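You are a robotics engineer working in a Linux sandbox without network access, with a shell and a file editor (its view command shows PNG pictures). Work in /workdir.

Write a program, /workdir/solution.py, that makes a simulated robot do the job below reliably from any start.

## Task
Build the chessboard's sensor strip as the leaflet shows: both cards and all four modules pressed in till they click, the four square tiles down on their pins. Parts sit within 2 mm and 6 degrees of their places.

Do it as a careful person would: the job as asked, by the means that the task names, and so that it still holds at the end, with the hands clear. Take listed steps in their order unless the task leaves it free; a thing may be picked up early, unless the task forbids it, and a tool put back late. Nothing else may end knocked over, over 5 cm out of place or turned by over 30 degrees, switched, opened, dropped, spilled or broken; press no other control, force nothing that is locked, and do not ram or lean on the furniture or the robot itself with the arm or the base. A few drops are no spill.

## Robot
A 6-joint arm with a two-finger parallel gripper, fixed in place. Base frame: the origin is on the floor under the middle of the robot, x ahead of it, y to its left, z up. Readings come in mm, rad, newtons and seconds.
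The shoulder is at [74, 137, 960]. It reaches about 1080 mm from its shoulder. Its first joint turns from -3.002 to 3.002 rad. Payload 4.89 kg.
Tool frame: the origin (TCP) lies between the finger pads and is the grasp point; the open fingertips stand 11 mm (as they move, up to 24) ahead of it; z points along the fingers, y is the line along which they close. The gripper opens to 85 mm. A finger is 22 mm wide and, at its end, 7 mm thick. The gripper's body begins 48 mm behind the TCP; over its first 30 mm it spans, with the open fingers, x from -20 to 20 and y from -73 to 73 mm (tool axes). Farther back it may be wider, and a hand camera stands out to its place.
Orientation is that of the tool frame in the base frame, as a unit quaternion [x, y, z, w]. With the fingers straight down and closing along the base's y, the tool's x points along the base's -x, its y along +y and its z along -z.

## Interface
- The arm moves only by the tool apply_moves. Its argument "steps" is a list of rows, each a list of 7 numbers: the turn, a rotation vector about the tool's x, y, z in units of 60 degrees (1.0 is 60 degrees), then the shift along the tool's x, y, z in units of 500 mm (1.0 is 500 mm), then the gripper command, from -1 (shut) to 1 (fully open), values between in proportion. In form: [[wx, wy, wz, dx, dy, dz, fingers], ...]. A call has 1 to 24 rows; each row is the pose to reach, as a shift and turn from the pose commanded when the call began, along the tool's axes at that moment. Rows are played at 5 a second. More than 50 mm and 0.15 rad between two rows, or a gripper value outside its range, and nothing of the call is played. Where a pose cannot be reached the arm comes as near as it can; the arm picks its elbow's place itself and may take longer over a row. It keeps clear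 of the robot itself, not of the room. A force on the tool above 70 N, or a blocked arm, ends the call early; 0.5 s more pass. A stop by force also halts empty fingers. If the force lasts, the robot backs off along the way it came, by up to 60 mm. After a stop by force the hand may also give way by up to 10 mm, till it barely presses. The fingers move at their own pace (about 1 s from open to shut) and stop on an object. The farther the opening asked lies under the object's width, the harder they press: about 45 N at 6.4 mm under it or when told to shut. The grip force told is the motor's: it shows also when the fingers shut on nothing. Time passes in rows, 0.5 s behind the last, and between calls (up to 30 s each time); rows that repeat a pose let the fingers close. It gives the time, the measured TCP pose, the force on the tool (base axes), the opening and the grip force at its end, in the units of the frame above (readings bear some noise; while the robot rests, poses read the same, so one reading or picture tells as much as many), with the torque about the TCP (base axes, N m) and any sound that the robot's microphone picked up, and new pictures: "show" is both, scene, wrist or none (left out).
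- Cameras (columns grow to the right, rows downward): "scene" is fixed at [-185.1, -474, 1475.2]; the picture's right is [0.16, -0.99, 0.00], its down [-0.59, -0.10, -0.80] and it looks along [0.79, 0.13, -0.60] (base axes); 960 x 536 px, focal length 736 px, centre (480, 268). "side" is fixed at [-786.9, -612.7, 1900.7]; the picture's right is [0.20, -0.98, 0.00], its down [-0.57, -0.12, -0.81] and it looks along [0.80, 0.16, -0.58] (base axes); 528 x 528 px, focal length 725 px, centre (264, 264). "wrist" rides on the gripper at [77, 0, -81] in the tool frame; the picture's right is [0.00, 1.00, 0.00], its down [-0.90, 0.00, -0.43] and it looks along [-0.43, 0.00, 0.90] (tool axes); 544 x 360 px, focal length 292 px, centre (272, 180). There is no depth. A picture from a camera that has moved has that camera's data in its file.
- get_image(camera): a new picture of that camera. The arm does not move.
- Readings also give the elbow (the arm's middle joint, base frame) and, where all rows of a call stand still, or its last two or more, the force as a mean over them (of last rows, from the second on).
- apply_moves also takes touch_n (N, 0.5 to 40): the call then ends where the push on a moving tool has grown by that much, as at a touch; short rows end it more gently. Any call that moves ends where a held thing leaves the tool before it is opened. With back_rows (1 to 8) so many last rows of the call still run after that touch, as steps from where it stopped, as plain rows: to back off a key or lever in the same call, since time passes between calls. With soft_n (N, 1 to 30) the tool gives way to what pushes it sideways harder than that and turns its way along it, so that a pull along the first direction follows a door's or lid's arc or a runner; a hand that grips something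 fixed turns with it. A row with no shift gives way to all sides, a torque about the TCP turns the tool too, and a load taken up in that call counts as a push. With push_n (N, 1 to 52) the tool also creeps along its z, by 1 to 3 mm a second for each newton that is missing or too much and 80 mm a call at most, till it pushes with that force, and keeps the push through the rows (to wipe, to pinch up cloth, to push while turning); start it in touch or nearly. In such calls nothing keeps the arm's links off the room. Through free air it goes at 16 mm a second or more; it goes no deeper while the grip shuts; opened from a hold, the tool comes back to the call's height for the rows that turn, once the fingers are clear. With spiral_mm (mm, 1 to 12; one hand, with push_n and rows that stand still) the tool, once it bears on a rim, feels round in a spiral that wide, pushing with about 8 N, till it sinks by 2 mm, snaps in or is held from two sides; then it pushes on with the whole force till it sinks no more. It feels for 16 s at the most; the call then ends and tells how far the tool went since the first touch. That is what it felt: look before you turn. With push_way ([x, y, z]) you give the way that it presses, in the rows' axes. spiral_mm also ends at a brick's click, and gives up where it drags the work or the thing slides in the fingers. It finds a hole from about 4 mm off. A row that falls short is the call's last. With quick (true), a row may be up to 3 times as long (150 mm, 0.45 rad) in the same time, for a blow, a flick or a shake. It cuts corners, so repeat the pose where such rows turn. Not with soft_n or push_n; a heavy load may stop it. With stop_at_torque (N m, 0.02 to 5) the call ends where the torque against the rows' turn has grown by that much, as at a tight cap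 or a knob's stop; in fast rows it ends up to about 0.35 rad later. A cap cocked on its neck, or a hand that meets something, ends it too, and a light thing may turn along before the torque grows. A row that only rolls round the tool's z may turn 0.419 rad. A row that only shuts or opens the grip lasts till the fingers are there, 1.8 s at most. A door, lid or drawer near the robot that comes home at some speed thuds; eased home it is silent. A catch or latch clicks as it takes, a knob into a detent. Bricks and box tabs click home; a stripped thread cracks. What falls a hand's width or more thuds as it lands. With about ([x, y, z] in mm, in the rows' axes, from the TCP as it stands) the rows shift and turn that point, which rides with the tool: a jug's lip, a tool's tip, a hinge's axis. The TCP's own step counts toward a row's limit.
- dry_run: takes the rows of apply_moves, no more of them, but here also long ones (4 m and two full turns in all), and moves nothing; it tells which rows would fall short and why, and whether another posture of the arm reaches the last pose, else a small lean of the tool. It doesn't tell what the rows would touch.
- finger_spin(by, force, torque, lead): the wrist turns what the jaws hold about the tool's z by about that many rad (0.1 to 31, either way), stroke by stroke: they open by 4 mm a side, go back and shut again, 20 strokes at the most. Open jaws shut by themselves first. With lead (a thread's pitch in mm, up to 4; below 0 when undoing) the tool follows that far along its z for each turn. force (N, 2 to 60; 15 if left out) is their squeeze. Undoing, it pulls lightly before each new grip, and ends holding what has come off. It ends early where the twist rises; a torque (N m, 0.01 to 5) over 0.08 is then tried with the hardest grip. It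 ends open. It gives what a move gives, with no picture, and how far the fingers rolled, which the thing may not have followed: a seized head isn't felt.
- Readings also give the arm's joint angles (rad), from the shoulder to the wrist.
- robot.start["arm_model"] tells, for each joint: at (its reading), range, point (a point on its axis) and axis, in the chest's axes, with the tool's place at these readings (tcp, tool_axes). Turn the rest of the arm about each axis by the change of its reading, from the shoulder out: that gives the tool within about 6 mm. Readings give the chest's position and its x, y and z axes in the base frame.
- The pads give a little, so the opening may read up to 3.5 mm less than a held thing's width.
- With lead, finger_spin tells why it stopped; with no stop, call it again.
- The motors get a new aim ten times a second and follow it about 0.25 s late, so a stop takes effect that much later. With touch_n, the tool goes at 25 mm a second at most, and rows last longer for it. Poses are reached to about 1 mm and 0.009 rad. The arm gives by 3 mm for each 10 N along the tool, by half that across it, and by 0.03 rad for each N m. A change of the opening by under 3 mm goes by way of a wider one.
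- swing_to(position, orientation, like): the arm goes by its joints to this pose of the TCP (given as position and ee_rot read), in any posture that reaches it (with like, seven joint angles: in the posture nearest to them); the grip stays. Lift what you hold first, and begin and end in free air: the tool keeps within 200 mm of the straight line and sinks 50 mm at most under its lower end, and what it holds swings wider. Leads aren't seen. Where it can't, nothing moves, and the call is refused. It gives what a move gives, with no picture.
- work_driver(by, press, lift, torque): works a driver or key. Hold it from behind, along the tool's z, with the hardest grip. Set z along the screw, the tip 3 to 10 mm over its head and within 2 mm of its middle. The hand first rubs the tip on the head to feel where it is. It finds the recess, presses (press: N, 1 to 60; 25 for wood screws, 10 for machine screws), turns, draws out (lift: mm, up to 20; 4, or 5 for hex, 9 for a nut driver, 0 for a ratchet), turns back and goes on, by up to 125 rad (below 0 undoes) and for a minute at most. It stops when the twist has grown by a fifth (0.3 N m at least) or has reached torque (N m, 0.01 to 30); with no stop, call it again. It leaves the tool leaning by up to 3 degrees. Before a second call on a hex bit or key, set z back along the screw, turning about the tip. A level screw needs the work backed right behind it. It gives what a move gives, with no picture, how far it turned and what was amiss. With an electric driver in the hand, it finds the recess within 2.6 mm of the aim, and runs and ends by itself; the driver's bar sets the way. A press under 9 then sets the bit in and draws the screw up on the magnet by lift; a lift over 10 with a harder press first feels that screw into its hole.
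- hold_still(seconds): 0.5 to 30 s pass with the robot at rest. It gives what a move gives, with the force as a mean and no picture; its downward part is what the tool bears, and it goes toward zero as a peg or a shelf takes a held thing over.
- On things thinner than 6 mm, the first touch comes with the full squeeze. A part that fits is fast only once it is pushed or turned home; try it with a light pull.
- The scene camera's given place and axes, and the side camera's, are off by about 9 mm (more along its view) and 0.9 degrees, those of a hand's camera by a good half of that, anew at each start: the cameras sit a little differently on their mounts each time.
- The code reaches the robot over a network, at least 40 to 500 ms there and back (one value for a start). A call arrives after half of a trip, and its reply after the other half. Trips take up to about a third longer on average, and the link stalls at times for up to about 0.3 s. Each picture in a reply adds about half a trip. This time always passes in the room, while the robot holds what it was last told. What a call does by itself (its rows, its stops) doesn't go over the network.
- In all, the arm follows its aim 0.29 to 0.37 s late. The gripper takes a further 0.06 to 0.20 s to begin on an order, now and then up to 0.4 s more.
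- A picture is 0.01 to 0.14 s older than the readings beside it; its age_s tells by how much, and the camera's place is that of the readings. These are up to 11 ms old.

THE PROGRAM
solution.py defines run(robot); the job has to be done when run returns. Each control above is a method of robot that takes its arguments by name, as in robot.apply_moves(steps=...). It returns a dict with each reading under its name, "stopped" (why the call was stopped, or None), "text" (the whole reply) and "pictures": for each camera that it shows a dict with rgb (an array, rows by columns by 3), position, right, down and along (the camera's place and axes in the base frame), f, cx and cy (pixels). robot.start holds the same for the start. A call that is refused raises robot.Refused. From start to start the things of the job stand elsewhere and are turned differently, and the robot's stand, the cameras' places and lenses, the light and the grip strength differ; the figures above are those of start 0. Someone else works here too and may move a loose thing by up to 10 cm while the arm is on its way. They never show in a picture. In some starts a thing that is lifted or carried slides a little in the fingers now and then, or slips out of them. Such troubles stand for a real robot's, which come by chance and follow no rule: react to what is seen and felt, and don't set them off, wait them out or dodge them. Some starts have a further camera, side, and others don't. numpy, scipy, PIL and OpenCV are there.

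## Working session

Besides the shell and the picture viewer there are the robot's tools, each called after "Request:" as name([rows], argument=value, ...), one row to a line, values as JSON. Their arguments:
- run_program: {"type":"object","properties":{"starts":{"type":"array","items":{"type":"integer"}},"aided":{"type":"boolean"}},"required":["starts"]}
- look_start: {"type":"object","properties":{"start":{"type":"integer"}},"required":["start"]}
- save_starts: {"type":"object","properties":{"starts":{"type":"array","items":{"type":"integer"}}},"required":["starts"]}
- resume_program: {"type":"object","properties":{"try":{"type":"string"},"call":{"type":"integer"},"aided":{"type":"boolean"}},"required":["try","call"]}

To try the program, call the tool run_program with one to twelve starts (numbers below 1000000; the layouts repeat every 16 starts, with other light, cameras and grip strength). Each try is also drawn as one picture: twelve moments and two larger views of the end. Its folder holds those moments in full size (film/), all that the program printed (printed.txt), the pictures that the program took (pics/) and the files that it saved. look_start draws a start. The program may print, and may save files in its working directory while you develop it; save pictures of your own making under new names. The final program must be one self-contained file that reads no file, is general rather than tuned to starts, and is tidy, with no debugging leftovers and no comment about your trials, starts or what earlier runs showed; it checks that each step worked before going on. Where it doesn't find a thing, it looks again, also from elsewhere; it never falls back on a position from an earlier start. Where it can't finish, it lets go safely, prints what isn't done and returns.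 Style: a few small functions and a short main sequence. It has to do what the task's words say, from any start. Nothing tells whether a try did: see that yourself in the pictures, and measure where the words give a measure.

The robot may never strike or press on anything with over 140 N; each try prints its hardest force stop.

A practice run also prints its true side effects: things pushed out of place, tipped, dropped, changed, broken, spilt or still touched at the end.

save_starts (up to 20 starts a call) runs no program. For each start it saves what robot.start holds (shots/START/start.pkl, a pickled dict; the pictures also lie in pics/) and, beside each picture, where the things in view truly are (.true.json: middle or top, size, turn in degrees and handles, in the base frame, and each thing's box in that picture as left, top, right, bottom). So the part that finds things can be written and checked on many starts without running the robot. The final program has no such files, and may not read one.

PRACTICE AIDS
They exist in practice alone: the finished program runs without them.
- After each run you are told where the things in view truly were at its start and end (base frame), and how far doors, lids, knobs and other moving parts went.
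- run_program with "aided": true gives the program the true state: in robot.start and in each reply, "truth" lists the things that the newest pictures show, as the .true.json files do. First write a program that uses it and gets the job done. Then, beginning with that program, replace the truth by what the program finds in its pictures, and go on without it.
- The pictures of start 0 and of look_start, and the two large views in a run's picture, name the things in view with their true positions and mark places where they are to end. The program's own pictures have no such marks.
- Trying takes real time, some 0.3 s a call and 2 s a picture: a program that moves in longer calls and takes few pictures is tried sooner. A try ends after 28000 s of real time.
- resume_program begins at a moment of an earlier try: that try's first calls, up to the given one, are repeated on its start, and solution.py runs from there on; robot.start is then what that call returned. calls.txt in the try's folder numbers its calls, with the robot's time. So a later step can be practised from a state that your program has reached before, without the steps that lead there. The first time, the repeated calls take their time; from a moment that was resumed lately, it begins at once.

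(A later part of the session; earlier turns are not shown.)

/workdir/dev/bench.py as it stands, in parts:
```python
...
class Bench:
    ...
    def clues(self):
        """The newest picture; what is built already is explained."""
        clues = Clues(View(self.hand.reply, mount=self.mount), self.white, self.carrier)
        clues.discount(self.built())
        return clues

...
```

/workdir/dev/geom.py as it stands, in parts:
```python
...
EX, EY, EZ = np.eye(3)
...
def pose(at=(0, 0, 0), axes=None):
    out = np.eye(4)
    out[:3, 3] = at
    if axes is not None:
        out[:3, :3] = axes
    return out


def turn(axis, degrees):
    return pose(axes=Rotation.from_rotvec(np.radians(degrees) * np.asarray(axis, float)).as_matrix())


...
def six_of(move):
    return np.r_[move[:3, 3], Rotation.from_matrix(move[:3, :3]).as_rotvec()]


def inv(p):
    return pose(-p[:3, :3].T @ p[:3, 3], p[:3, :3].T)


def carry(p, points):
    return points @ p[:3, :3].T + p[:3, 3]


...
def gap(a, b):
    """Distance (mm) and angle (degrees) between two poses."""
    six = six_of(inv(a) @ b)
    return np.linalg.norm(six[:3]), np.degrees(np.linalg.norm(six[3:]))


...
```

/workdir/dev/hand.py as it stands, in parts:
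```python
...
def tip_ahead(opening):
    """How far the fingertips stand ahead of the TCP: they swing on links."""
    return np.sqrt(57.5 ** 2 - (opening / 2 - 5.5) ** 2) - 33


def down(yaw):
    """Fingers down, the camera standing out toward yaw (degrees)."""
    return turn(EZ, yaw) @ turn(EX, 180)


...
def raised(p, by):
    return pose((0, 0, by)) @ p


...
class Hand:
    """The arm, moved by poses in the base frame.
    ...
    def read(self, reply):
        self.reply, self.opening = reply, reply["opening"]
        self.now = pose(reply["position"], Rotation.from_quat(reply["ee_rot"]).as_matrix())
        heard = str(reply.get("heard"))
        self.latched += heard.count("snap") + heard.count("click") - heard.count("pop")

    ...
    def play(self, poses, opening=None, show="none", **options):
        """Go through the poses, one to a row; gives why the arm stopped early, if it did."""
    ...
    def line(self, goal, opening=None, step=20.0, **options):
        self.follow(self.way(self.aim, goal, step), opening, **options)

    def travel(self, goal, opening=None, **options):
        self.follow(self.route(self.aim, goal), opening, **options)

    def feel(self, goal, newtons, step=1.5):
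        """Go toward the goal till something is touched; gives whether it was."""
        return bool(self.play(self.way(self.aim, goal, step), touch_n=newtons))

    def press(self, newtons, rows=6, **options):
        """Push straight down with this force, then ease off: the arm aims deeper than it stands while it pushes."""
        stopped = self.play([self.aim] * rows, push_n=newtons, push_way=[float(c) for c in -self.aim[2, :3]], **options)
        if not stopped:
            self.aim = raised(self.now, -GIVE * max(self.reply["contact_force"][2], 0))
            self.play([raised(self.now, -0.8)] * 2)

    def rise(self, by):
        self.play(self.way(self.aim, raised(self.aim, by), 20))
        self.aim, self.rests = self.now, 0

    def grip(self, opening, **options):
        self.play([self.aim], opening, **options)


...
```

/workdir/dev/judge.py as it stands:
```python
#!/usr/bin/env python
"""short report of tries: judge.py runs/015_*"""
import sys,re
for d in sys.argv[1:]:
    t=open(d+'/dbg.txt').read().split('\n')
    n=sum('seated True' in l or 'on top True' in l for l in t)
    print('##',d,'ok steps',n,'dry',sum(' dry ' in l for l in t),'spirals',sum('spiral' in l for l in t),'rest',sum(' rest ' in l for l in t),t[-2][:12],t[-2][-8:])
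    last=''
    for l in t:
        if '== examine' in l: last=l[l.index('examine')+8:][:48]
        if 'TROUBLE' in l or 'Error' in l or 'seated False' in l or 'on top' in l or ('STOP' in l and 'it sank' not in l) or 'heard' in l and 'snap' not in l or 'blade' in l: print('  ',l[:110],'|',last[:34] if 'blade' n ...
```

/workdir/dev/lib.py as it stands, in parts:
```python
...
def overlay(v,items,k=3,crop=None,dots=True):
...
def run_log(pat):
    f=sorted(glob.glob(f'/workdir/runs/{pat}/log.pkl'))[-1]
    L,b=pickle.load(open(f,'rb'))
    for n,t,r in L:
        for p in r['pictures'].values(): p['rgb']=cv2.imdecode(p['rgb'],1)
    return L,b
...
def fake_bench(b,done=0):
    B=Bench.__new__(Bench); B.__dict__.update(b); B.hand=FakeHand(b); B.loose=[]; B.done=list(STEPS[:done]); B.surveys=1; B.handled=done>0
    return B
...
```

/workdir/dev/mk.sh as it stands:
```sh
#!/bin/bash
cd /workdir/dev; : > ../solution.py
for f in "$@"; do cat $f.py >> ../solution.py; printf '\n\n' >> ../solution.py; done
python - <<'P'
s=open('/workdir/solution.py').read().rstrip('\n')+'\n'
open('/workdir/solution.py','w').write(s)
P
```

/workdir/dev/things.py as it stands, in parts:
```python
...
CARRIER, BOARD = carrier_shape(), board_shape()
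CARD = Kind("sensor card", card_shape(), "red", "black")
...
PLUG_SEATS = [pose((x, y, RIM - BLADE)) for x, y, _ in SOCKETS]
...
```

```bash
cd /workdir; python dev/judge.py runs/017_* | grep -v "on top True beeper" | cut -c1-160 | awk '!seen[substr($0,index($0,"]"))]++'; echo; cut -c1-180 runs/017_start3/dbg.txt | head -30; echo; cut -c1-180 runs/017_start7/dbg.txt | grep -v "dry" | head -110
```

```text
## runs/017_start11 ok steps 11 dry 0 spirals 2 rest 0 [225 528] sa ] cpu 99
   [94 223] TROUBLE it has been moved | light square tile 1.92 [-386. -106
   [169 390]   blade 176 1.36 [19, 19, 31] | 
## runs/017_start12 ok steps 11 dry 0 spirals 2 rest 1 [218 577] sa ] cpu 95
   [149 406]   blade 94 0.2 [31, 31, 30] | 
   [168 455]   blade 152 2.21 [19, 19, 19] | 
   [131 344] TROUBLE it has been moved | processor module 1.53 [158. 144.  
   [174 436]   blade 108 2.08 [20, 20, 19] | 
## runs/017_start15 ok steps 11 dry 0 spirals 1 rest 0 [228 604] sa  cpu 120
   [143 381]   blade 154 1.68 [19, 19, 19] | 
   [173 473] TROUBLE none is to be seen | orange terminal block 1.84 [  72. 
## runs/017_start3 ok steps 1 dry 0 spirals 0 rest 0 [253 473] sa ] cpu 88
   [32 78] TROUBLE it has been moved | sensor card 2.18 [294. 181.  -2.] 
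   [64 153] TROUBLE the hand's camera cannot be brought to it | sensor card 2.22 [ 340. -135.   12
## runs/017_start5 ok steps 11 dry 0 spirals 3 rest 2 [231 553] sa ] cpu 92
   [180 432]   blade 18 1.25 [18, 31, 31] | 
## runs/017_start6 ok steps 11 dry 0 spirals 3 rest 1 [221 505] sa ] cpu 91
   [78 180] TROUBLE it has been moved | dark square tile 1.92 [-311.  161.
   [168 380]   blade 40 0.69 [23, 31, 31] | 
## runs/017_start7 ok steps 5 dry 0 spirals 3 rest 2 [422 947] sa  cpu 135
   [145 388] TROUBLE a finger met something | light square tile 2.32 [-419.  102
   [170 438] TROUBLE a finger met something | light square tile 2.45 [-419.  102
   [195 490] TROUBLE a finger met something | light square tile 2.35 [-419.  102
   [220 540] TROUBLE a finger met something | light square tile 2.26 [-419.  102
   [245 590] TROUBLE a finger met something | light square tile 2.33 [-419.  102
   [270 641] TROUBLE a finger met something | light square tile 2.28 [-419.  102
   [320 742] TROUBLE a finger met something | light square tile 2.38 [-419.  102
   [345 792] TROUBLE a finger met something | light square tile 2.37 [-419.  102
   [420 944] TROUBLE a finger met something | light square tile 2.4 [-419.  102.

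[10 20] cal [ 1.9 -4.3  8.5 -0.6  0.3  0. ] [ 687.3 -438.1  754.4] [92. 87. 92. 91.]
[26 46] survey 16.9 2 lig:2.1(-56,-104,5) lig:2.1(36,171,0) dar:2.1(-234,-8,5) dar:2.2(-163,-139,4) pro:1.9(153,-168,5) gre:1.6(82,-190,0) ora:1.8(406,1,-5) sen:2.3(294,181,-2) sen
[30 70] == examine sensor card 2.18 [294. 181.  -2.] tilt 0 ERR [ 0.5  0.9  0.2 -0.   0. ] 0
[31 70]   plan 2.0 final w 80 85 lean 8 8 tip [-0.   1.   4.2]
[32 78] TROUBLE it has been moved
[49 103] survey 13.5 2 lig:2.1(-56,-104,5) lig:2.1(36,171,0) dar:2.1(-234,-8,5) dar:2.2(-163,-139,4) pro:1.9(153,-168,5) gre:1.6(82,-190,0) ora:1.8(406,1,-5) sen:2.2(340,-134,11) b
[53 125] == examine sensor card 2.22 [ 340. -135.   12.] tilt 0 ERR [0.4 0.9 0.3 0.3 0. ] 0
[54 125]   plan 2.1 final w 20 35 lean 0 0 tip [ 0.  -0.   4.1]
[56 134]     feel False  [-0.2, -0.1, 0.7]
[57 136]   took 20.0 [ 0.2  0.  -0.1 -0.   0.1  0. ]
[58 140]   in hand [0. 0. 0.] 0.0 ERR [-0.4  0.1  0.4 -0.7  0. ] 0
[58 140]   carrier True [0.4, 0.2, -0.02]
[60 145]     feel True [-0.2 -0.3  6.   0.  -0.1  0.3] [0.8, -0.8, -0.4]
[61 145]   heard snap
[62 148]     press 12 [-0.5 -0.1  0.8  0.2  0.1  0.3] [0.9, 0.4, 5.3]
[64 153]   carrier True [0.19, -0.12, 0.05]
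[64 153]   seated True [114. 120.  56.  39.] ERR [-0.6  0.1  0.3  0.1  0. ] 0
[64 153] TROUBLE the hand's camera cannot be brought to it
[81 179] survey 2.1 2 lig:2.1(-56,-104,5) lig:2.1(36,171,0) dar:2.1(-234,-8,5) dar:2.2(-163,-139,4) pro:1.9(153,-168,5) gre:1.6(82,-190,0) ora:1.8(406,1,-5) bee:2.3(315,-57,13) sen
[81 179] TROUBLE the hand's camera cannot be brought to it
[98 206] survey 2.1 2 lig:2.1(-56,-104,5) lig:2.1(36,171,0) dar:2.1(-234,-8,5) dar:2.2(-163,-139,4) pro:1.9(153,-168,5) gre:1.6(82,-190,0) ora:1.8(406,1,-5) bee:2.3(315,-57,13) sen
[98 206] TROUBLE the hand's camera cannot be brought to it
[115 234] survey 2.0 2 lig:2.1(-56,-104,5) lig:2.1(36,171,0) dar:2.1(-234,-8,5) dar:2.2(-163,-139,4) pro:1.9(153,-168,5) gre:1.6(82,-190,0) ora:1.8(406,1,-5) bee:2.3(315,-57,13) se
[115 234] TROUBLE the hand's camera cannot be brought to it
[132 261] survey 2.1 2 lig:2.1(-56,-104,5) lig:2.1(36,171,0) dar:2.1(-234,-8,5) dar:2.2(-163,-139,4) pro:1.9(153,-168,5) gre:1.6(82,-190,0) ora:1.8(406,1,-5) bee:2.3(315,-57,13) se
[132 261] TROUBLE the hand's camera cannot be brought to it
[149 288] survey 2.1 2 lig:2.1(-56,-104,5) lig:2.1(36,171,0) dar:2.1(-234,-8,5) dar:2.2(-163,-139,4) pro:1.9(153,-168,5) gre:1.6(82,-190,0) ora:1.8(406,1,-5) bee:2.3(315,-57,13) se
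[149 288] TROUBLE the hand's camera cannot be brought to it
[166 315] survey 1.9 2 lig:2.1(-56,-104,5) lig:2.1(36,171,0) dar:2.1(-234,-8,5) dar:2.2(-163,-139,4) pro:1.9(153,-168,5) gre:1.6(82,-190,0) ora:1.8(406,1,-5) bee:2.3(315,-57,13) se
[166 315] TROUBLE the hand's camera cannot be brought to it

[10 20] cal [ 1.6 -1.6 -1.  -0.2  0.1  0.4] [ 545.9 -297.7  753.9] [90. 89. 89. 89.]
[26 48] survey 25.6 2 lig:2.1(-418,102,-7) lig:2.3(-410,-41,-1) dar:2.1(49,-103,4) dar:2.3(-255,-14,5) pro:1.9(260,128,11) gre:1.6(119,-180,0) ora:1.6(247,-45,13) sen:2.2(350,140,1
[30 82] == examine sensor card 2.07 [349. 140.  12.] tilt 0 ERR [ 0.3 -0.6 -0.3 -0.5  0. ] 0
[31 82]   plan 2.1 final w 20 35 lean 0 0 tip [ 0.  -0.   4.1]
[33 92]     feel False  [-0.2, -0.2, -0.8]
[34 94]   took 20.0 [-0.5  0.  -0.8 -0.   0.  -0. ]
[35 98]   in hand [0. 0. 0.] 0.0 ERR [ 0.2  0.5  0.5 -0.1 -0.8] 1
[35 98]   carrier True [0.53, 0.04, -0.02]
[37 103]     feel True [-0.2 -0.5  6.   0.1 -0.1 -0. ] [-1.1, 2.7, 1.6]
[39 107]     press 12 [-1.2 -0.3  3.4 -0.   0.2 -0. ] [-0.4, 4.0, 2.5]
[41 110]   in hand [0. 0. 0.] 0.0 ERR [ 0.6  0.1  0.5 -0.1 -0.9] 1
[41 110]   carrier True [-0.07, -0.03, 0.01]
[43 114]     feel True [ 0.1 -0.5  7.2  0.1 -0.1 -0. ] [-0.1, -0.6, -1.1]
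[45 117]   heard snap
[45 118]     press 12 [-1.1 -0.5  2.  -0.   0.2 -0. ] [-0.5, 4.5, 4.1]
[47 123]   carrier True [-0.02, 0.01, -0.04]
[47 123]   seated True [112. 122.  65.  54.] ERR [-0.6 -0.5 -2.1 -0.1 -1. ] 1
[51 133] == examine sensor card 1.97 [424.  -6.  -6.] tilt 179 ERR [-0.  -1.  -0.8 -0.1 -0.8] 180
[52 133]   plan 1.1 rest w 80 85 lean 43 46 tip [ 0.   1.  10.3]
[55 147]     feel False  [0.9, 0.1, -0.4]
[56 149]   took 80.0 [-1.3  0.   0.1  0.   0.1  0. ]
[57 154]   in hand [0. 0. 0.] 0.0 ERR [ 0.3 -0.3 -0.5  0.  -1.1] 91
[59 160]     feel True  [0.2, -0.1, 0.7]
[65 172] == examine sensor card 1.83 [ -98. -100.   10.] tilt 89 ERR [ 0.  -0.8 -0.3 -0.  -1. ] 90
[66 172]   plan 2.0 rest w 80 85 lean 49 40 tip [ 0.   0.2 11.6]
[68 183]     feel False  [-0.1, 0.3, 0.0]
[69 185]   took 80.1 [ 0.7  0.  -0.7  0.  -0.3  0. ]
[70 189]   in hand [0. 0. 0.] 0.0 ERR [ 0.1  0.3  0.8 -0.1 -1. ] 1
[72 194]     feel True  [-0.9, 1.0, 0.8]
[78 206] == examine sensor card 2.21 [-200. -120.   12.] tilt 0 ERR [ 0.4 -0.9 -0.1 -0.3  0. ] 0
[79 206]   plan 1.8 final w 20 35 lean 0 0 tip [ 0.  -0.   4.1]
[81 218]     feel False  [-0.7, -0.4, 0.0]
[82 220]   took 20.0 [-0.5  0.  -0.1 -0.  -0.1 -0. ]
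[83 223]   in hand [0. 0. 0.] 0.0 ERR [ 0.3 -0.4  0.6 -0.2  0.2] 0
[83 223]   carrier True [-0.14, 0.27, 0.03]
[85 228]     feel True [ 0.6 -0.7  5.8 -0.1 -0.2 -0.2] [-1.4, 1.2, -1.1]
[86 228]   heard snap
[87 231]     press 12 [-0.2 -0.7  1.6 -0.3 -0.1 -0.2] [-1.3, 3.3, 2.2]
[89 236]   carrier True [0.18, -0.08, -0.05]
[89 236]   seated True [117. 125.  66.  61.] ERR [-0.  -0.9 -1.1 -0.1  0. ] 0
[93 245] == examine dark square tile 2.29 [-256.  -15.    5.] tilt 0 ERR [ 0.2 -1.1 -0.2  0.2  0. ] 0
[94 245]   plan 1.0 final w 53 68 lean 0 0 tip [-0.   0.   2.8]
[96 255]     feel False  [-1.6, 0.2, -0.1]
[97 257]   took 52.6 [ 0.1  0.   0.3  0.  -0.2  0. ]
[98 260]   in hand [0. 0. 0.] 0.0 ERR [ 0.1 -0.5  0.1 -0.   0.1] 0
[98 260]   carrier True [-0.52, -0.1, -0.0]
[100 264]     feel True [ 0.7 -0.1  7.2 -0.1  0.2  0.1] [0.4, 0.0, -0.1]
[101 264]   STOP stopped in row 1: it sank and bears again, or is held from two sides; the commanded pose i
[101 264]   spiral ['the tool went since the first touch: [-0.2, 1.3, -7.0]']
[101 269]     press 8 [ 0.1 -1.2  0.2  0.   0.5 -0.4] [0.3, 0.2, 0.3]
[103 272]     press 6 [ 0.1 -1.   0.2  0.   0.4 -0.4] [0.0, 0.7, 2.8]
[105 276]   carrier True [0.03, -0.23, 0.01]
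[105 276]   seated True [95. 71. 23. 23.] ERR [ 0.7 -1.1  0.2  0.9  0. ] 0
[109 286] == examine dark square tile 2.08 [  49. -103.    5.] tilt 0 ERR [-0.3 -0.7 -0.3 -0.4  0. ] 0
[110 286]   plan 1.0 final w 53 68 lean 0 0 tip [ 0.  -0.   2.8]
[112 297]     feel False  [0.3, 1.5, -0.7]
[113 299]   took 52.4 [ 1.   0.  -0.2  0.  -0.  -0. ]
[114 304]   in hand [0. 0. 0.] 0.0 ERR [ 0.8  0.7 -0.6 -0.1  0.1] 0
[114 304]   carrier True [-0.3, 0.47, 0.0]
[116 309]     feel True [-0.9  0.4  7.4 -0.1  0.1 -0.1] [-0.6, 2.1, 2.1]
[117 309]   STOP stopped in row 1: it sank and bears again, or is held from two sides; the commanded pose i
[117 309]   spiral ['the tool went since the first touch: [-0.3, 0.7, -7.2]']
[117 313]     press 8 [-1.2 -0.  -0.   0.   0.1 -0.1] [-0.4, 1.5, 0.1]
[119 316]     press 6 [-1.2 -0.  -0.   0.   0.1 -0.1] [-1.1, -0.4, 2.2]
[121 320]   carrier True [0.19, -0.28, 0.02]
[121 320]   seated True [89. 84. 24. 18.] ERR [-0.6 -0.4  0.2 -0.1  0. ] 0
[125 329] == examine light square tile 2.15 [-411.  -42.   -1.] tilt 12 ERR [ 0.2 -0.1  0.7 -0.6  0.1] 12
[126 329]   plan 2.1 final w 53 68 lean 7 8 tip [-0.3 -0.   2.8]
[128 341]     feel False  [-1.6, 0.1, -0.8]
[129 343]   took 53.0 [-0.9  0.   0.4  0.   0.1 -0. ]
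[130 346]   in hand [0. 0. 0.] 0.0 ERR [-1.1 -0.2  0.3  0.2 -2.9] 3
[130 346]   carrier True [0.0, 0.18, -0.01]
[132 351]     feel True [-0.6  1.1  8.9 -0.  -0.1  0.2] [-0.4, 0.1, -0.5]
[133 351]   STOP stopped in row 1: it sank and bears again, or is held from two sides; the commanded pose i
[133 351]   spiral ['the tool went since the first touch: [-2.4, 0.7, -8.5]']
[133 356]     press 8 [ 0.3 -1.3  0.  -0.7  0.5  0.1] [1.1, 0.1, 0.5]
[135 360]     press 6 [ 0.8 -1.3  0.  -0.8  0.5  0.1] [0.8, 0.2, 1.3]
[137 364]   carrier True [-0.05, -0.03, 0.02]
[137 364]   seated True [49. 39. 15.  8.] ERR [ 0.8 -0.3  0.2 -0.1  0. ] 0
[141 373] == examine light square tile 2.32 [-419.  102.   -9.] tilt 0 ERR [ 0.2 -0.5 -0.  -0.2  0. ] 0
[142 373]   plan 3.1 final w 53 60 lean 0 0 tip [-16.    0.    1.5]
[144 386]     feel True  [0.5, -0.1, 0.9]
[145 388] TROUBLE a finger met something
[162 417] survey 2.2 2 lig:2.3(-418,102,-8) pro:1.9(260,128,11) gre:1.6(119,-180,0) ora:1.6(247,-45,13) bee:1.7(218,70,12)
[166 426] == examine light square tile 2.45 [-419.  102.   -9.] tilt 0 ERR [-0.  -0.2  0.2 -0.3  0. ] 0
[167 426]   plan 2.9 final w 53 60 lean 0 0 tip [16.  -0.   1.5]
[169 436]     feel True  [-0.2, 0.1, 0.7]
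[170 438] TROUBLE a finger met something
[187 467] survey 2.3 2 lig:2.5(-418,101,-8) pro:1.9(260,128,11) gre:1.6(119,-180,0) ora:1.6(247,-45,13) bee:1.7(218,70,12)
[191 476] == examine light square tile 2.35 [-419.  102.   -9.] tilt 0 ERR [ 0.3 -0.5 -0.2 -0.1  0. ] 0
[192 476]   plan 2.7 final w 53 60 lean 0 0 tip [16.  -0.   1.5]
[194 488]     feel True  [1.0, 0.7, 1.2]
[195 490] TROUBLE a finger met something
[212 518] survey 1.8 2 lig:2.4(-418,102,-9) pro:1.9(260,128,11) gre:1.6(119,-180,0) ora:1.6(247,-45,13) bee:1.7(218,70,12)
[216 526] == examine light square tile 2.26 [-419.  102.   -9.] tilt 0 ERR [ 0.4 -0.4 -0.1 -0.3  0. ] 0
[217 526]   plan 1.9 final w 53 60 lean 0 0 tip [16.  -0.   1.5]
[219 538]     feel True  [1.7, 1.4, -0.5]
[220 540] TROUBLE a finger met something
[237 568] survey 1.6 2 lig:2.3(-419,102,-8) pro:1.9(260,128,11) gre:1.6(119,-180,0) ora:1.6(247,-45,13) bee:1.7(218,70,12)
[241 577] == examine light square tile 2.33 [-419.  102.   -9.] tilt 0 ERR [ 0.1 -0.6  0.  -0.2  0. ] 0
[242 577]   plan 1.8 final w 53 60 lean 0 0 tip [16.  -0.   1.5]
[244 588]     feel True  [0.0, -0.6, 0.8]
[245 590] TROUBLE a finger met something
[262 618] survey 1.6 2 lig:2.3(-418,102,-8) pro:1.9(260,128,11) gre:1.6(119,-180,0) ora:1.6(247,-45,13) bee:1.7(218,70,12)
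[266 627] == examine light square tile 2.28 [-419.  102.   -9.] tilt 0 ERR [ 0.1 -0.4  0.2 -0.2  0. ] 0
[267 627]   plan 2.6 final w 53 60 lean 0 0 tip [16.  -0.   1.5]
[269 639]     feel True  [-0.7, -0.6, 0.6]
[270 641] TROUBLE a finger met something
[287 670] survey 1.9 2 lig:2.3(-418,102,-8) pro:1.9(260,128,11) gre:1.6(119,-180,0) ora:1.6(247,-45,13) bee:1.7(218,70,12)
[291 678] == examine light square tile 2.33 [-419.  102.   -9.] tilt 0 ERR [ 0.2 -0.4 -0.1 -0.2  0. ] 0
```

```bash
cd /workdir; sed -n '44,48p;142,146p' runs/017_start7/calls.txt | cut -c1-300; cd dev; cat show.py; cat > t12.py <<'E'
from lib import *
L,b=run_log('017_start7'); B=fake_bench(b,5)
ims=[]
for n,t,r in L:
    if n in (139,141,143):
        B.hand.reply=r; v=B.clues().view
        ims.append(overlay(v,[(BOARD,B.board)],2))
L,b=run_log('017_start3'); B=fake_bench(b,1)
for n,t,r in L:
    if n in (66,68,80,81):
        B.hand.reply=r; v=B.clues().view; print(n)
        ims.append(overlay(v,[(BOARD,B.board)],2))
print(len(ims))
from PIL import Image
Image.fromarray(np.vstack([np.hstack(ims[:2]),np.hstack([ims[2],ims[-1]])])).resize((1632,1080)).save('/tmp/a.png')
E
python t12.py
```

```text
44 116.9 s apply_moves
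45 118.3 s apply_moves
46 120.3 s apply_moves
47 122.7 s apply_moves
48 123.8 s dry_run
142 377.7 s dry_run
143 382.9 s apply_moves
144 386.0 s apply_moves
145 387.8 s apply_moves
146 389.2 s apply_moves
import pickle,cv2,numpy as np,sys
def load(f,cam='wrist'): return pickle.load(open(f,'rb'))['pictures'][cam]
def sheet(ims,cols,out,scale=1):
    ims=[cv2.resize(i,None,fx=scale,fy=scale,interpolation=cv2.INTER_CUBIC) for i in ims]
    h=max(i.shape[0] for i in ims); w=max(i.shape[1] for i in ims)
    ims=[cv2.copyMakeBorder(i,0,h-i.shape[0],0,w-i.shape[1],0) for i in ims]
    while len(ims)%cols: ims.append(np.zeros_like(ims[0]))
    cv2.imwrite(out,np.vstack([np.hstack(ims[i:i+cols]) for i in range(0,len(ims),cols)])[:,:,::-1])
def project(pic,P):
    d=np.asarray(P,float)-pic['position']; z=d@pic['along']
    return np.stack([pic['cx']+pic['f']*(d@pic['right'])/z, pic['cy']+pic['f']*(d@pic['down'])/z],-1)
def rectify(pic,o,ex,ey,xr,yr,res=0.2,grid=10):
    xs=np.arange(xr[0],xr[1],res); ys=np.arange(yr[1],yr[0],-res)
    P=np.asarray(o)+xs[None,:,None]*np.asarray(ex)+ys[:,None,None]*np.asarray(ey)
    uv=project(pic,P).astype(np.float32)-0.5
    im=cv2.remap(pic['rgb'],uv[...,0],uv[...,1],cv2.INTER_CUBIC).copy()
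    if grid:
        for x in np.arange(np.ceil(xr[0]/grid)*grid,xr[1],grid):
            i=int(round((x-xr[0])/res)); cv2.line(im,(i,0),(i,8),(255,255,0)); cv2.putText(im,f'{x:.0f}',(i+2,18),0,0.35,(255,255,0))
            for y in np.arange(np.ceil(yr[0]/grid)*grid,yr[1],grid):
                cv2.circle(im,(i,int(round((yr[1]-y)/res))),1,(255,0,255),-1)
        for y in np.arange(np.ceil(yr[0]/grid)*grid,yr[1],grid):
            j=int(round((yr[1]-y)/res)); cv2.putText(im,f'{y:.0f}',(2,j+4),0,0.35,(255,255,0))
    return im
81
4
```

View /tmp/a.png

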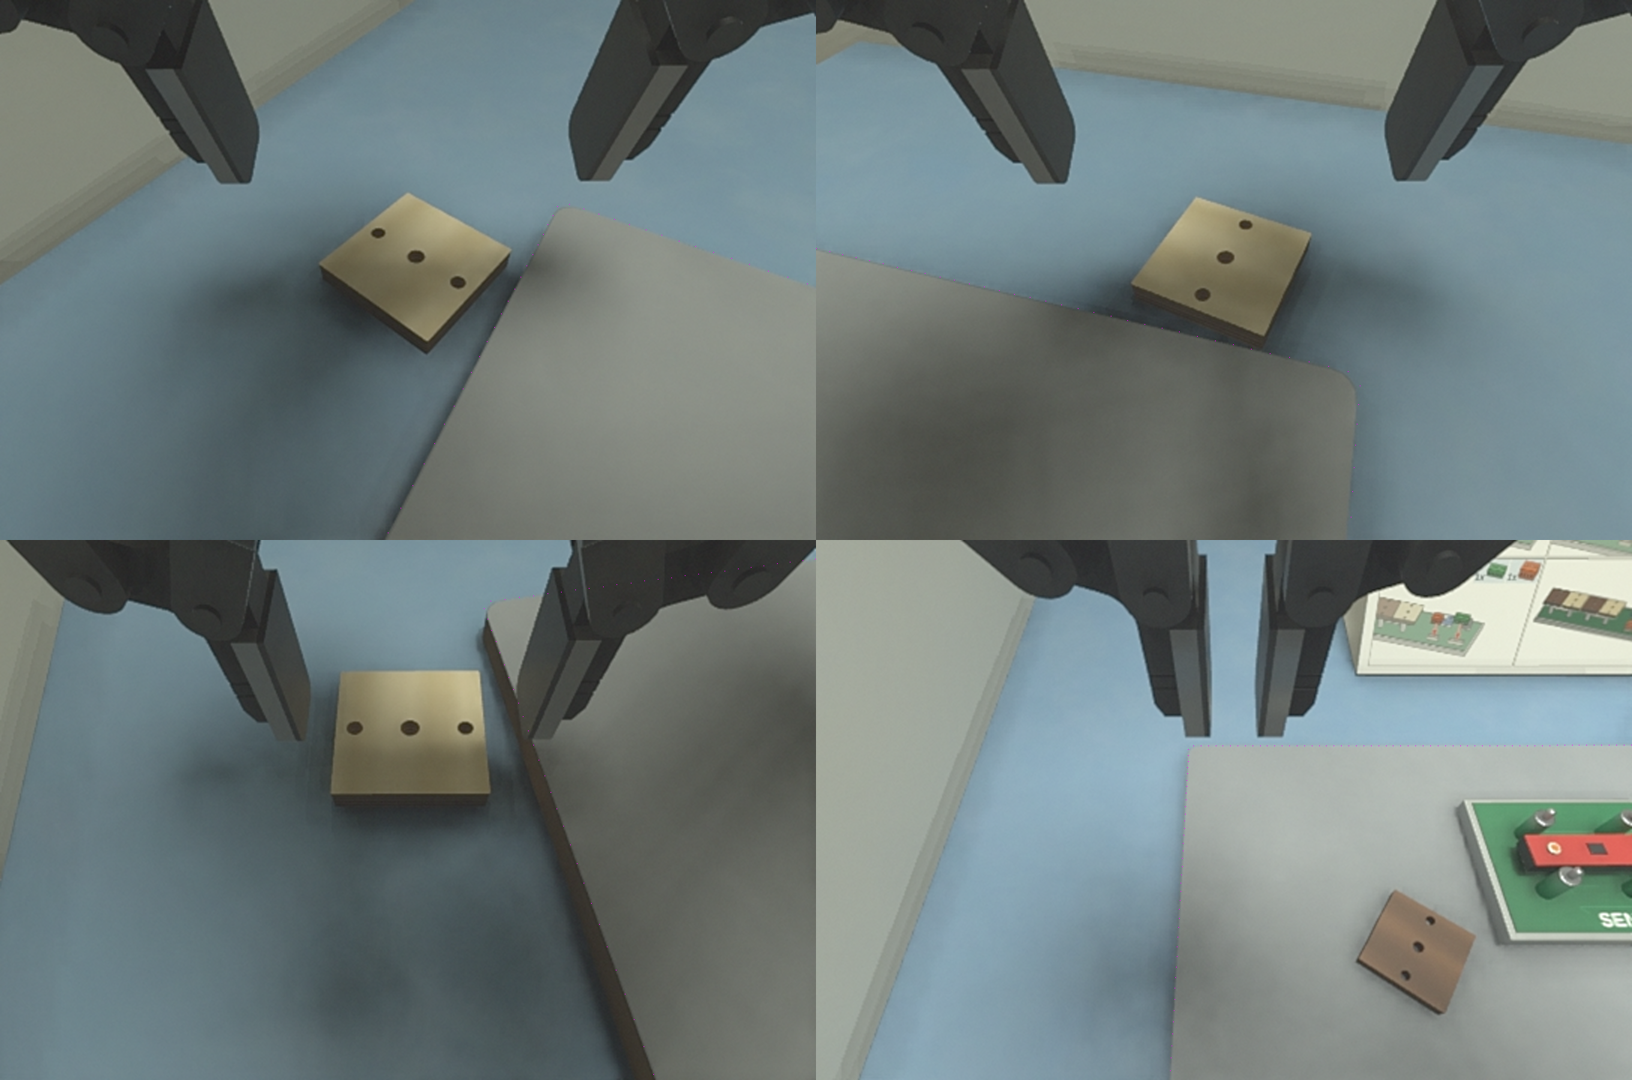

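```bash
cd /workdir/dev; cat > t_latch.py <<'E'
def run(robot):
    np.set_printoptions(suppress=True, precision=1, linewidth=200)
    class R:
        pass
    hand = Hand.__new__(Hand); hand.robot, hand.latched, hand.shoulder = robot, 0, np.array([60, 0, 960.]); hand.read(robot.start)
    hand.aim, hand.asked, hand.rests, hand.ceiling, hand.tall = hand.now, 35, 1, 822, []
    def truth(tag):
        r = robot.get_image(camera='wrist'); q = [q for q in r['truth'] if q['name'] == 'sensor card' and q['centre'][2] > 770]
        print(tag, hand.now[:3, 3], hand.reply['contact_force'], hand.reply.get('heard'), [(x['centre'], x['yaw'], x['tilt']) for x in q]); return q
    q = truth('start')[0]
    top = pose((*q['centre'][:2], 754 + 17.3 + CARD.crown + tip_ahead(0)), hand.now[:3, :3])
    hand.line(raised(top, 14), 0); hand.feel(raised(top, -3), 3); truth('feel'); print(top[2, 3])
    for n in (6, 12, 20, 40):
        hand.press(n, 8); truth(n); hand.rise(6); truth('  risen'); hand.feel(raised(top, -3), 3)
    hand.rise(30)
    # the finger's back against the mat's edge: lower the shut fingers at several distances from it
    board = pose((514, -265, 754)) @ turn(EZ, -135)
    for d in (8, 10, 12, 14, 16, 18):
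        tool = board @ pose((-100, -155 - d, tip_ahead(0))) @ down(0)
        if d == 8: hand.travel(raised(tool, 20))
        hand.line(raised(tool, 4)); hand.feel(raised(tool, -16), 2, 1.0)
        print('edge', d, carry(inv(board), hand.now[:3, 3]) - (0, 0, tip_ahead(0))); hand.rise(20)
    for d in (12, 14, 16):
        tool = board @ pose((-100, -155 - d, tip_ahead(0))) @ down(90)
        if d == 12: hand.travel(raised(tool, 20))
        hand.line(raised(tool, 4)); hand.feel(raised(tool, -16), 2, 1.0)
        print('edge x', d, carry(inv(board), hand.now[:3, 3]) - (0, 0, tip_ahead(0))); hand.rise(20)
E
./mk.sh geom hand things t_latch
```

```text
(no output)
```

Request:
resume_program(try="017_start7", call=47, aided=true)

```text
start 7: the program ran to its end; ended at 232 s after 58 calls; force stops 0; side effects: none; picture: runs/018_start7/film.png
truly, at the start (base frame, mm): dark square tile middle [685.0, -74.0, 759.0], turned 86.0 degrees; light square tile middle [883.0, -42.0, 745.0], turned 125.0 degrees; dark square tile middle [407.0, -227.0, 759.0], turned 123.0 degrees; light square tile middle [775.0, 54.0, 752.0], turned 78.0 degrees; sensor card middle [210.0, -560.0, 750.0], turned 141.0 degrees; sensor card middle [366.0, -611.0, 764.0], turned -37.0 degrees; processor module middle [421.0, -540.0, 763.0], turned 18.0 degrees; beeper middle [409.0, -470.0, 763.0], turned 56.0 degrees; orange terminal block middle [307.0, -407.0, 764.0], turned 90.0 degrees; green terminal block middle [303.0, -222.0, 750.0], turned 112.0 degrees; sensor kit board middle [514.0, -265.0, 750.0], turned -135.0 degrees; strip carrier middle [546.0, -297.0, 778.0], turned -135.0 degrees; yellow duster middle [252.0, -748.0, 756.0]; wash dish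 middle [256.0, -750.0, 753.0], turned -135.0 degrees
truly, at the end (base frame, mm): dark square tile middle [685.0, -74.0, 759.0], turned 86.0 degrees; light square tile middle [883.0, -42.0, 745.0], turned 125.0 degrees; dark square tile middle [407.0, -227.0, 759.0], turned 123.0 degrees; light square tile middle [775.0, 54.0, 752.0], turned 78.0 degrees; sensor card middle [210.0, -560.0, 750.0], turned 141.0 degrees; sensor card middle [632.0, -210.0, 781.0], turned 45.0 degrees; processor module middle [421.0, -540.0, 763.0], turned 18.0 degrees; beeper middle [409.0, -470.0, 763.0], turned 56.0 degrees; orange terminal block middle [307.0, -407.0, 764.0], turned 90.0 degrees; green terminal block middle [303.0, -222.0, 750.0], turned 112.0 degrees; sensor kit board middle [514.0, -265.0, 750.0], turned -135.0 degrees; strip carrier middle [546.0, -297.0, 778.0], turned -135.0 degrees
start [ 632.  -210.7  831.8] [0.1, 0.6, -0.2] None [([632.0, -210.0, 781.0], 45.0, 1)]
feel [ 631.7 -211.1  813.6] [0.2, -0.1, 0.7] None [([632.0, -210.0, 781.0], 45.0, 1)]
812.8363520850166
6 [ 631.8 -211.2  813.5] [0.1, -0.5, 2.6] None [([632.0, -211.0, 781.0], 45.0, 1)]
  risen [ 632.  -211.   819.8] [-1.0, 0.1, -0.5] None [([632.0, -210.0, 781.0], 45.0, 1)]
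12 [ 631.8 -210.3  813.4] [-2.1, -1.2, 2.8] None [([632.0, -210.0, 781.0], 45.0, 0)]
  risen [ 631.3 -209.3  818.6] [0.2, 0.1, -0.5] None [([632.0, -210.0, 781.0], 45.0, 0)]
20 [ 632.2 -210.5  813.5] [-1.5, 0.1, 4.7] None [([632.0, -210.0, 781.0], 45.0, 0)]
  risen [ 631.9 -210.3  817.6] [-0.1, -0.4, 0.2] None [([632.0, -210.0, 781.0], 45.0, 0)]
40 [ 632.5 -210.   813.6] [2.7, -1.7, 4.8] None [([632.0, -210.0, 781.0], 45.0, 1)]
  risen [ 632.1 -208.9  816.7] [0.3, -0.8, -0.4] None [([632.0, -210.0, 781.0], 45.0, 0)]
edge 8 [-101.8 -162.6   -6.3]
edge 10 [-101.2 -164.7   -6.5]
edge 12 [ -98.3 -166.7   -9. ]
edge 14 [ -98.9 -168.8  -14.4]
edge 16 [-100.5 -170.1  -14.2]
edge 18 [ -98.1 -172.5  -14.3]
edge x 12 [-100.3 -166.    -2.3]
edge x 14 [ -99.2 -170.2  -14.3]
edge x 16 [ -99.9 -172.2  -14.3]
```

```bash
cd /workdir/dev; python - <<'E'
from lib import *
L,b=run_log('017_start7')
src='''
CAR = np.array(%r); HELD0 = np.array(%r)
def run(robot):
    np.set_printoptions(suppress=True, precision=1, linewidth=200)
    hand = Hand.__new__(Hand); hand.robot, hand.latched, hand.shoulder = robot, 0, np.array([60, 0, 960.]); hand.read(robot.start)
    hand.aim, hand.asked, hand.rests, hand.ceiling, hand.tall = hand.now, 10, 1, 822, []
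    held = HELD0
    seat = min((CAR @ PLUG_SEATS[0] @ turn(EZ, h) for h in (0, 180)), key=lambda s: gap(s, hand.now @ held)[1])
    def e(tag):
        r = robot.get_image(camera='wrist'); q = [q for q in r['truth'] if q['name'] == 'sensor card' and q['centre'][2] > 765]
        print(tag, six_of(inv(seat) @ hand.now @ held)[:3], 'F', hand.reply['contact_force'], hand.latched, [(x['centre'][2], x['yaw'], x['tilt']) for x in q][:1])
    top = seat @ pose((0, 0, CARD.crown + tip_ahead(0))); top[:3, :3] = hand.now[:3, :3]
    def finish():
        hand.grip(35); hand.line(raised(top, 14)); e('   free')
        hand.line(raised(top, 14), 0); hand.feel(raised(top, -3), 3); a = hand.now[2, 3] - top[2, 3]; hand.press(20, 8); e('   top %%.1f %%.1f' %% (a, hand.now[2, 3] - top[2, 3]))
        hand.rise(10); hand.line(raised(top, 10), 35); hand.line(seat @ inv(held)); hand.grip(10); hand.rise(20)
    for dx, dy in ((1.2, 0), (-1.2, 0), (0, 1.2), (0, -1.2)):
        s = seat @ pose((dx, dy, 0))
        hand.line(raised(s @ inv(held), 12)); hand.feel(raised(s @ inv(held), -6), 3); hand.press(12, 7); e(f'press {dx} {dy}'); finish()
    for dx, dy in ((0, 0), (1.2, 0), (-1.2, 0), (0, 1.2), (0, -1.2), (1.7, 1.7), (-1.7, -1.7)):
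        s = seat @ pose((dx, dy, 0))
        hand.line(raised(s @ inv(held), 12)); st = hand.feel(raised(s @ inv(held), 3), 6, 1.0); e(f'set {dx} {dy} {st}'); finish()
'''%(b['carrier'].round(5).tolist(),b['held'][0][3].round(5).tolist())
open('t_latch.py','w').write(src)
E
./mk.sh geom hand things t_latch
```

```text
(no output)
```

Request:
resume_program(try="017_start7", call=35, aided=true)

```text
start 7: the program ran to its end; ended at 387 s after 184 calls; force stops 0; side effects: st card1 is still touched; picture: runs/019_start7/film.png
truly, at the start (base frame, mm): dark square tile middle [685.0, -74.0, 759.0], turned 86.0 degrees; light square tile middle [883.0, -42.0, 745.0], turned 125.0 degrees; dark square tile middle [407.0, -227.0, 759.0], turned 123.0 degrees; light square tile middle [775.0, 54.0, 752.0], turned 78.0 degrees; sensor card middle [210.0, -560.0, 750.0], turned 141.0 degrees; sensor card middle [366.0, -611.0, 764.0], turned -37.0 degrees; processor module middle [421.0, -540.0, 763.0], turned 18.0 degrees; beeper middle [409.0, -470.0, 763.0], turned 56.0 degrees; orange terminal block middle [307.0, -407.0, 764.0], turned 90.0 degrees; green terminal block middle [303.0, -222.0, 750.0], turned 112.0 degrees; sensor kit board middle [514.0, -265.0, 750.0], turned -135.0 degrees; strip carrier middle [546.0, -297.0, 778.0], turned -135.0 degrees; yellow duster middle [252.0, -748.0, 756.0]; wash dish middle [256.0, -750.0, 753.0], turned -135.0 degrees
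truly, at the end (base frame, mm): dark square tile middle [685.0, -74.0, 759.0], turned 86.0 degrees; light square tile middle [883.0, -42.0, 745.0], turned 125.0 degrees; dark square tile middle [407.0, -227.0, 759.0], turned 123.0 degrees; light square tile middle [776.0, 55.0, 752.0], turned 77.0 degrees; sensor card middle [210.0, -560.0, 750.0], turned 141.0 degrees; sensor card middle [635.0, -207.0, 807.0], turned 44.0 degrees; processor module middle [421.0, -540.0, 763.0], turned 18.0 degrees; beeper middle [409.0, -470.0, 763.0], turned 56.0 degrees; orange terminal block middle [307.0, -407.0, 764.0], turned 90.0 degrees; green terminal block middle [303.0, -222.0, 750.0], turned 112.0 degrees; strip carrier middle [546.0, -297.0, 778.0], turned -135.0 degrees; sensor kit board middle [514.0, -265.0, 750.0], turned -135.0 degrees; sensor strip leaflet middle [660.0, -575.0, 873.0], turned -133.0 degrees
press 1.2 0 [-0.4 -0.   5. ] F [-0.8, 2.7, -0.4] 0 [(786.0, 45.0, 1)]
   free [-0.7  1.5 26.3] F [-0.5, -0.2, -0.3] 0 [(786.0, 45.0, 2)]
   top 5.2 0.9 [-0.6 -0.2 14.8] F [-2.7, 0.7, 4.7] 1 [(781.0, 45.0, 2)]
press -1.2 0 [-3.   0.8  5.1] F [0.7, -1.5, 2.4] 0 [(787.0, 45.0, 1)]
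   free [-0.8 -1.5 26.9] F [-0.5, 0.4, 0.5] 0 [(785.0, 44.0, 8)]
   top 5.2 4.6 [ 0.1  0.6 18.5] F [-1.1, -1.1, 7.5] 0 [(785.0, 44.0, 8)]
press 0 1.2 [-0.3  2.2  5.5] F [0.3, -0.5, 5.1] 0 [(789.0, 45.0, 7)]
   free [-1.3 -0.9 26.8] F [-0.6, -0.6, -0.4] 0 [(787.0, 45.0, 0)]
   top 6.9 6.7 [-0.8  0.8 20.6] F [0.3, 2.3, 7.8] 0 [(787.0, 45.0, 0)]
press 0 -1.2 [ 1.2 -0.4 -0.2] F [1.2, 0.2, 2.5] 0 [(787.0, 45.0, 15)]
   free [ 0.3 -0.9 25.8] F [-0.3, 0.7, -0.4] 0 [(787.0, 45.0, 26)]
   top 7.8 5.3 [-0.9  1.5 19.2] F [0.3, -2.2, 5.2] 0 [(785.0, 45.0, 11)]
set 0 0 False [ 0.4 -0.1  3.2] F [0.2, 0.1, 0.6] 0 [(788.0, 45.0, 7)]
   free [-0.4 -0.9 27.9] F [0.0, -0.1, -0.7] 0 [(785.0, 45.0, 8)]
   top 5.1 4.8 [-1.4  1.3 18.7] F [-2.4, 0.5, 5.2] 0 [(785.0, 44.0, 8)]
set 1.2 0 False [ 1.2 -0.2  1.7] F [-0.4, 0.0, -0.2] 0 [(786.0, 44.0, 8)]
   free [-1.2  0.2 28.1] F [0.5, 0.8, 0.7] 0 [(785.0, 45.0, 8)]
   top 4.9 4.3 [-0.4 -0.1 18.2] F [-1.6, -0.2, 7.8] 0 [(785.0, 44.0, 8)]
set -1.2 0 True [-1.3  0.5  5.5] F [-1.1, 0.9, 0.1] 0 [(789.0, 45.0, 8)]
   free [ 0.9  0.3 27.5] F [0.0, -0.5, -0.4] 0 [(785.0, 45.0, 8)]
   top 5.0 4.3 [-1.3  0.6 18.2] F [-0.8, -0.4, 4.0] 0 [(784.0, 44.0, 8)]
set 0 1.2 False [-0.2  0.4  2.1] F [-1.1, 0.8, 1.8] 0 [(787.0, 45.0, 7)]
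   free [-1.  -1.  24.7] F [-0.1, 0.6, 0.0] 0 [(787.0, 45.0, 13)]
   top 6.4 1.2 [-1.3  0.6 15.1] F [-0.2, 1.2, 3.8] 1 [(782.0, 45.0, 4)]
set 0 -1.2 True [ 0.2 -0.6  5.2] F [0.0, -1.3, 0.1] 0 [(786.0, 45.0, 1)]
   free [-0.2 -0.6 27.8] F [0.7, -0.9, 0.4] 0 [(786.0, 45.0, 1)]
   top 5.3 0.8 [-0.7 -0.1 14.7] F [1.2, 1.6, 5.3] 1 [(781.0, 45.0, 0)]
set 1.7 1.7 True [-0.2  2.7  6.3] F [1.1, -0.5, 0.5] 0 [(787.0, 45.0, 1)]
   free [-0.9 -1.2 26.5] F [0.4, 0.3, 0.1] 0 [(787.0, 45.0, 0)]
   top 6.8 6.8 [-1.8  0.1 20.7] F [-0.2, 0.8, 1.8] 0 [(787.0, 45.0, 0)]
set -1.7 -1.7 False [-1.3 -2.9  4.4] F [0.1, 1.0, -1.0] 0 [(791.0, 44.0, 2)]
   free [ 0.4 -3.  28.9] F [-0.6, 0.4, -0.5] 0 [(787.0, 45.0, 25)]
   top 7.8 6.6 [-0.2  1.2 20.5] F [-1.3, -1.1, 6.0] 0 [(786.0, 45.0, 23)]
```

```bash
cd /workdir/dev; python - <<'E'
s=open('t_latch.py').read()
s=s[:s.index('    def finish')]+'''    def finish():
        hand.grip(35); hand.line(raised(top, 14)); e('   free')
        hand.line(raised(top, 14), 0); hand.feel(raised(top, -3), 2, 0.7); hs = []
        for n in (3, 10, 20, 40, 3):
            hand.press(n, 8); hs.append(round(hand.now[2, 3] - top[2, 3], 1))
        e('   top %s' % hs)
        hand.rise(10); hand.line(raised(top, 10), 35); hand.line(seat @ inv(held)); hand.grip(10); hand.rise(20)
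    for dx, dy, pitch in ((0, 0, 0), (0.5, 0.9, 0), (0, -0.9, 0), (0, 0, 2.5)):
        s = seat @ pose((dx, dy, 0)) @ turn(EY, pitch); l = hand.latched
        hand.line(raised(s @ inv(held), 9)); out = []
        for h in np.arange(6, -4, -0.6):
            hand.play([raised(s @ inv(held), h)] * 2)
            out.append('%.1f:%.0f' % ((hand.now @ held)[2, 3] - seat[2, 3], hand.reply['contact_force'][2]))
            if hand.latched > l or hand.reply['contact_force'][2] > 22: break
        print(dx, dy, pitch, ' '.join(out)); e(' in')
        if hand.latched > l: finish()
        else: hand.rise(15)
'''
open('t_latch.py','w').write(s)
E
./mk.sh geom hand things t_latch
```

```text
(no output)
```

Request:
resume_program(try="017_start7", call=35, aided=true)

```text
start 7: the program ran to its end; ended at 275 s after 117 calls; force stops 0; side effects: st card1 is still touched; picture: runs/020_start7/film.png
truly, at the start (base frame, mm): dark square tile middle [685.0, -74.0, 759.0], turned 86.0 degrees; light square tile middle [883.0, -42.0, 745.0], turned 125.0 degrees; dark square tile middle [407.0, -227.0, 759.0], turned 123.0 degrees; light square tile middle [775.0, 54.0, 752.0], turned 78.0 degrees; sensor card middle [210.0, -560.0, 750.0], turned 141.0 degrees; sensor card middle [366.0, -611.0, 764.0], turned -37.0 degrees; processor module middle [421.0, -540.0, 763.0], turned 18.0 degrees; beeper middle [409.0, -470.0, 763.0], turned 56.0 degrees; orange terminal block middle [307.0, -407.0, 764.0], turned 90.0 degrees; green terminal block middle [303.0, -222.0, 750.0], turned 112.0 degrees; sensor kit board middle [514.0, -265.0, 750.0], turned -135.0 degrees; strip carrier middle [546.0, -297.0, 778.0], turned -135.0 degrees; yellow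 duster middle [252.0, -748.0, 756.0]; wash dish middle [256.0, -750.0, 753.0], turned -135.0 degrees
truly, at the end (base frame, mm): dark square tile middle [685.0, -74.0, 759.0], turned 86.0 degrees; light square tile middle [883.0, -42.0, 745.0], turned 125.0 degrees; dark square tile middle [407.0, -227.0, 759.0], turned 123.0 degrees; light square tile middle [776.0, 55.0, 752.0], turned 77.0 degrees; sensor card middle [210.0, -560.0, 750.0], turned 141.0 degrees; sensor card middle [633.0, -210.0, 801.0], turned 45.0 degrees; processor module middle [421.0, -540.0, 763.0], turned 18.0 degrees; beeper middle [409.0, -470.0, 763.0], turned 56.0 degrees; orange terminal block middle [307.0, -407.0, 764.0], turned 90.0 degrees; green terminal block middle [303.0, -222.0, 750.0], turned 112.0 degrees; strip carrier middle [546.0, -297.0, 778.0], turned -135.0 degrees; sensor kit board middle [514.0, -265.0, 750.0], turned -135.0 degrees; sensor strip leaflet middle [660.0, -575.0, 873.0], turned -133.0 degrees
0 0 0 6.8:1 6.8:2 6.5:2 5.9:3 5.6:5 5.6:4 5.5:5 5.0:7 4.6:6 4.3:7 3.5:9 3.5:8 3.5:8 2.1:8
 in [-1.   0.2  2.1] F [-2.9, 3.0, 7.6] 1 [(783.0, 45.0, 1)]
   free [-1.   0.3 29.3] F [-0.4, 0.2, 0.0] 1 [(783.0, 45.0, 1)]
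   top [np.float64(1.8), np.float64(0.9), np.float64(0.8), np.float64(0.8), np.float64(1.0)] [-0.9  1.5 14.9] F [0.2, -0.5, 1.0] 1 [(781.0, 45.0, 0)]
0.5 0.9 0 6.6:-1 6.5:0 5.5:0 5.5:0 5.5:-0 5.1:2 4.8:5 4.8:5 4.8:5 4.7:10 4.7:9 4.9:9 4.9:12 4.8:14 4.8:14 4.8:17 4.8:18
 in [-0.6  1.9  4.8] F [-5.1, 2.4, 18.3] 0 [(787.0, 45.0, 1)]
0 -0.9 0 6.4:-1 5.6:0 5.4:0 4.9:1 4.9:2 4.9:2 4.6:3 4.4:3 3.7:4 3.7:5 3.6:6 3.3:7 3.2:7 2.4:6 1.8:8 1.8:8 1.4:10
 in [ 0.9 -0.8  1.4] F [-0.9, -0.3, 9.5] 0 [(784.0, 45.0, 1)]
0 0 2.5 6.1:-0 5.5:2 4.8:1 4.5:2 4.1:2 4.1:3 3.9:5 3.7:4 3.1:6 3.1:6 2.5:6 2.4:7 2.3:9 2.2:9 2.1:10 1.3:9 -0.3:8
 in [ 0.6  0.  -0.3] F [-6.9, 2.5, 7.7] 1 [(782.0, 45.0, 2)]
   free [ 0.3 -0.2 28.4] F [0.3, 0.3, -0.2] 1 [(782.0, 45.0, 2)]
   top [np.float64(1.6), np.float64(0.9), np.float64(0.8), np.float64(0.8), np.float64(0.7)] [-1.5  0.6 14.6] F [-0.8, -0.5, 3.0] 1 [(781.0, 45.0, 0)]
```

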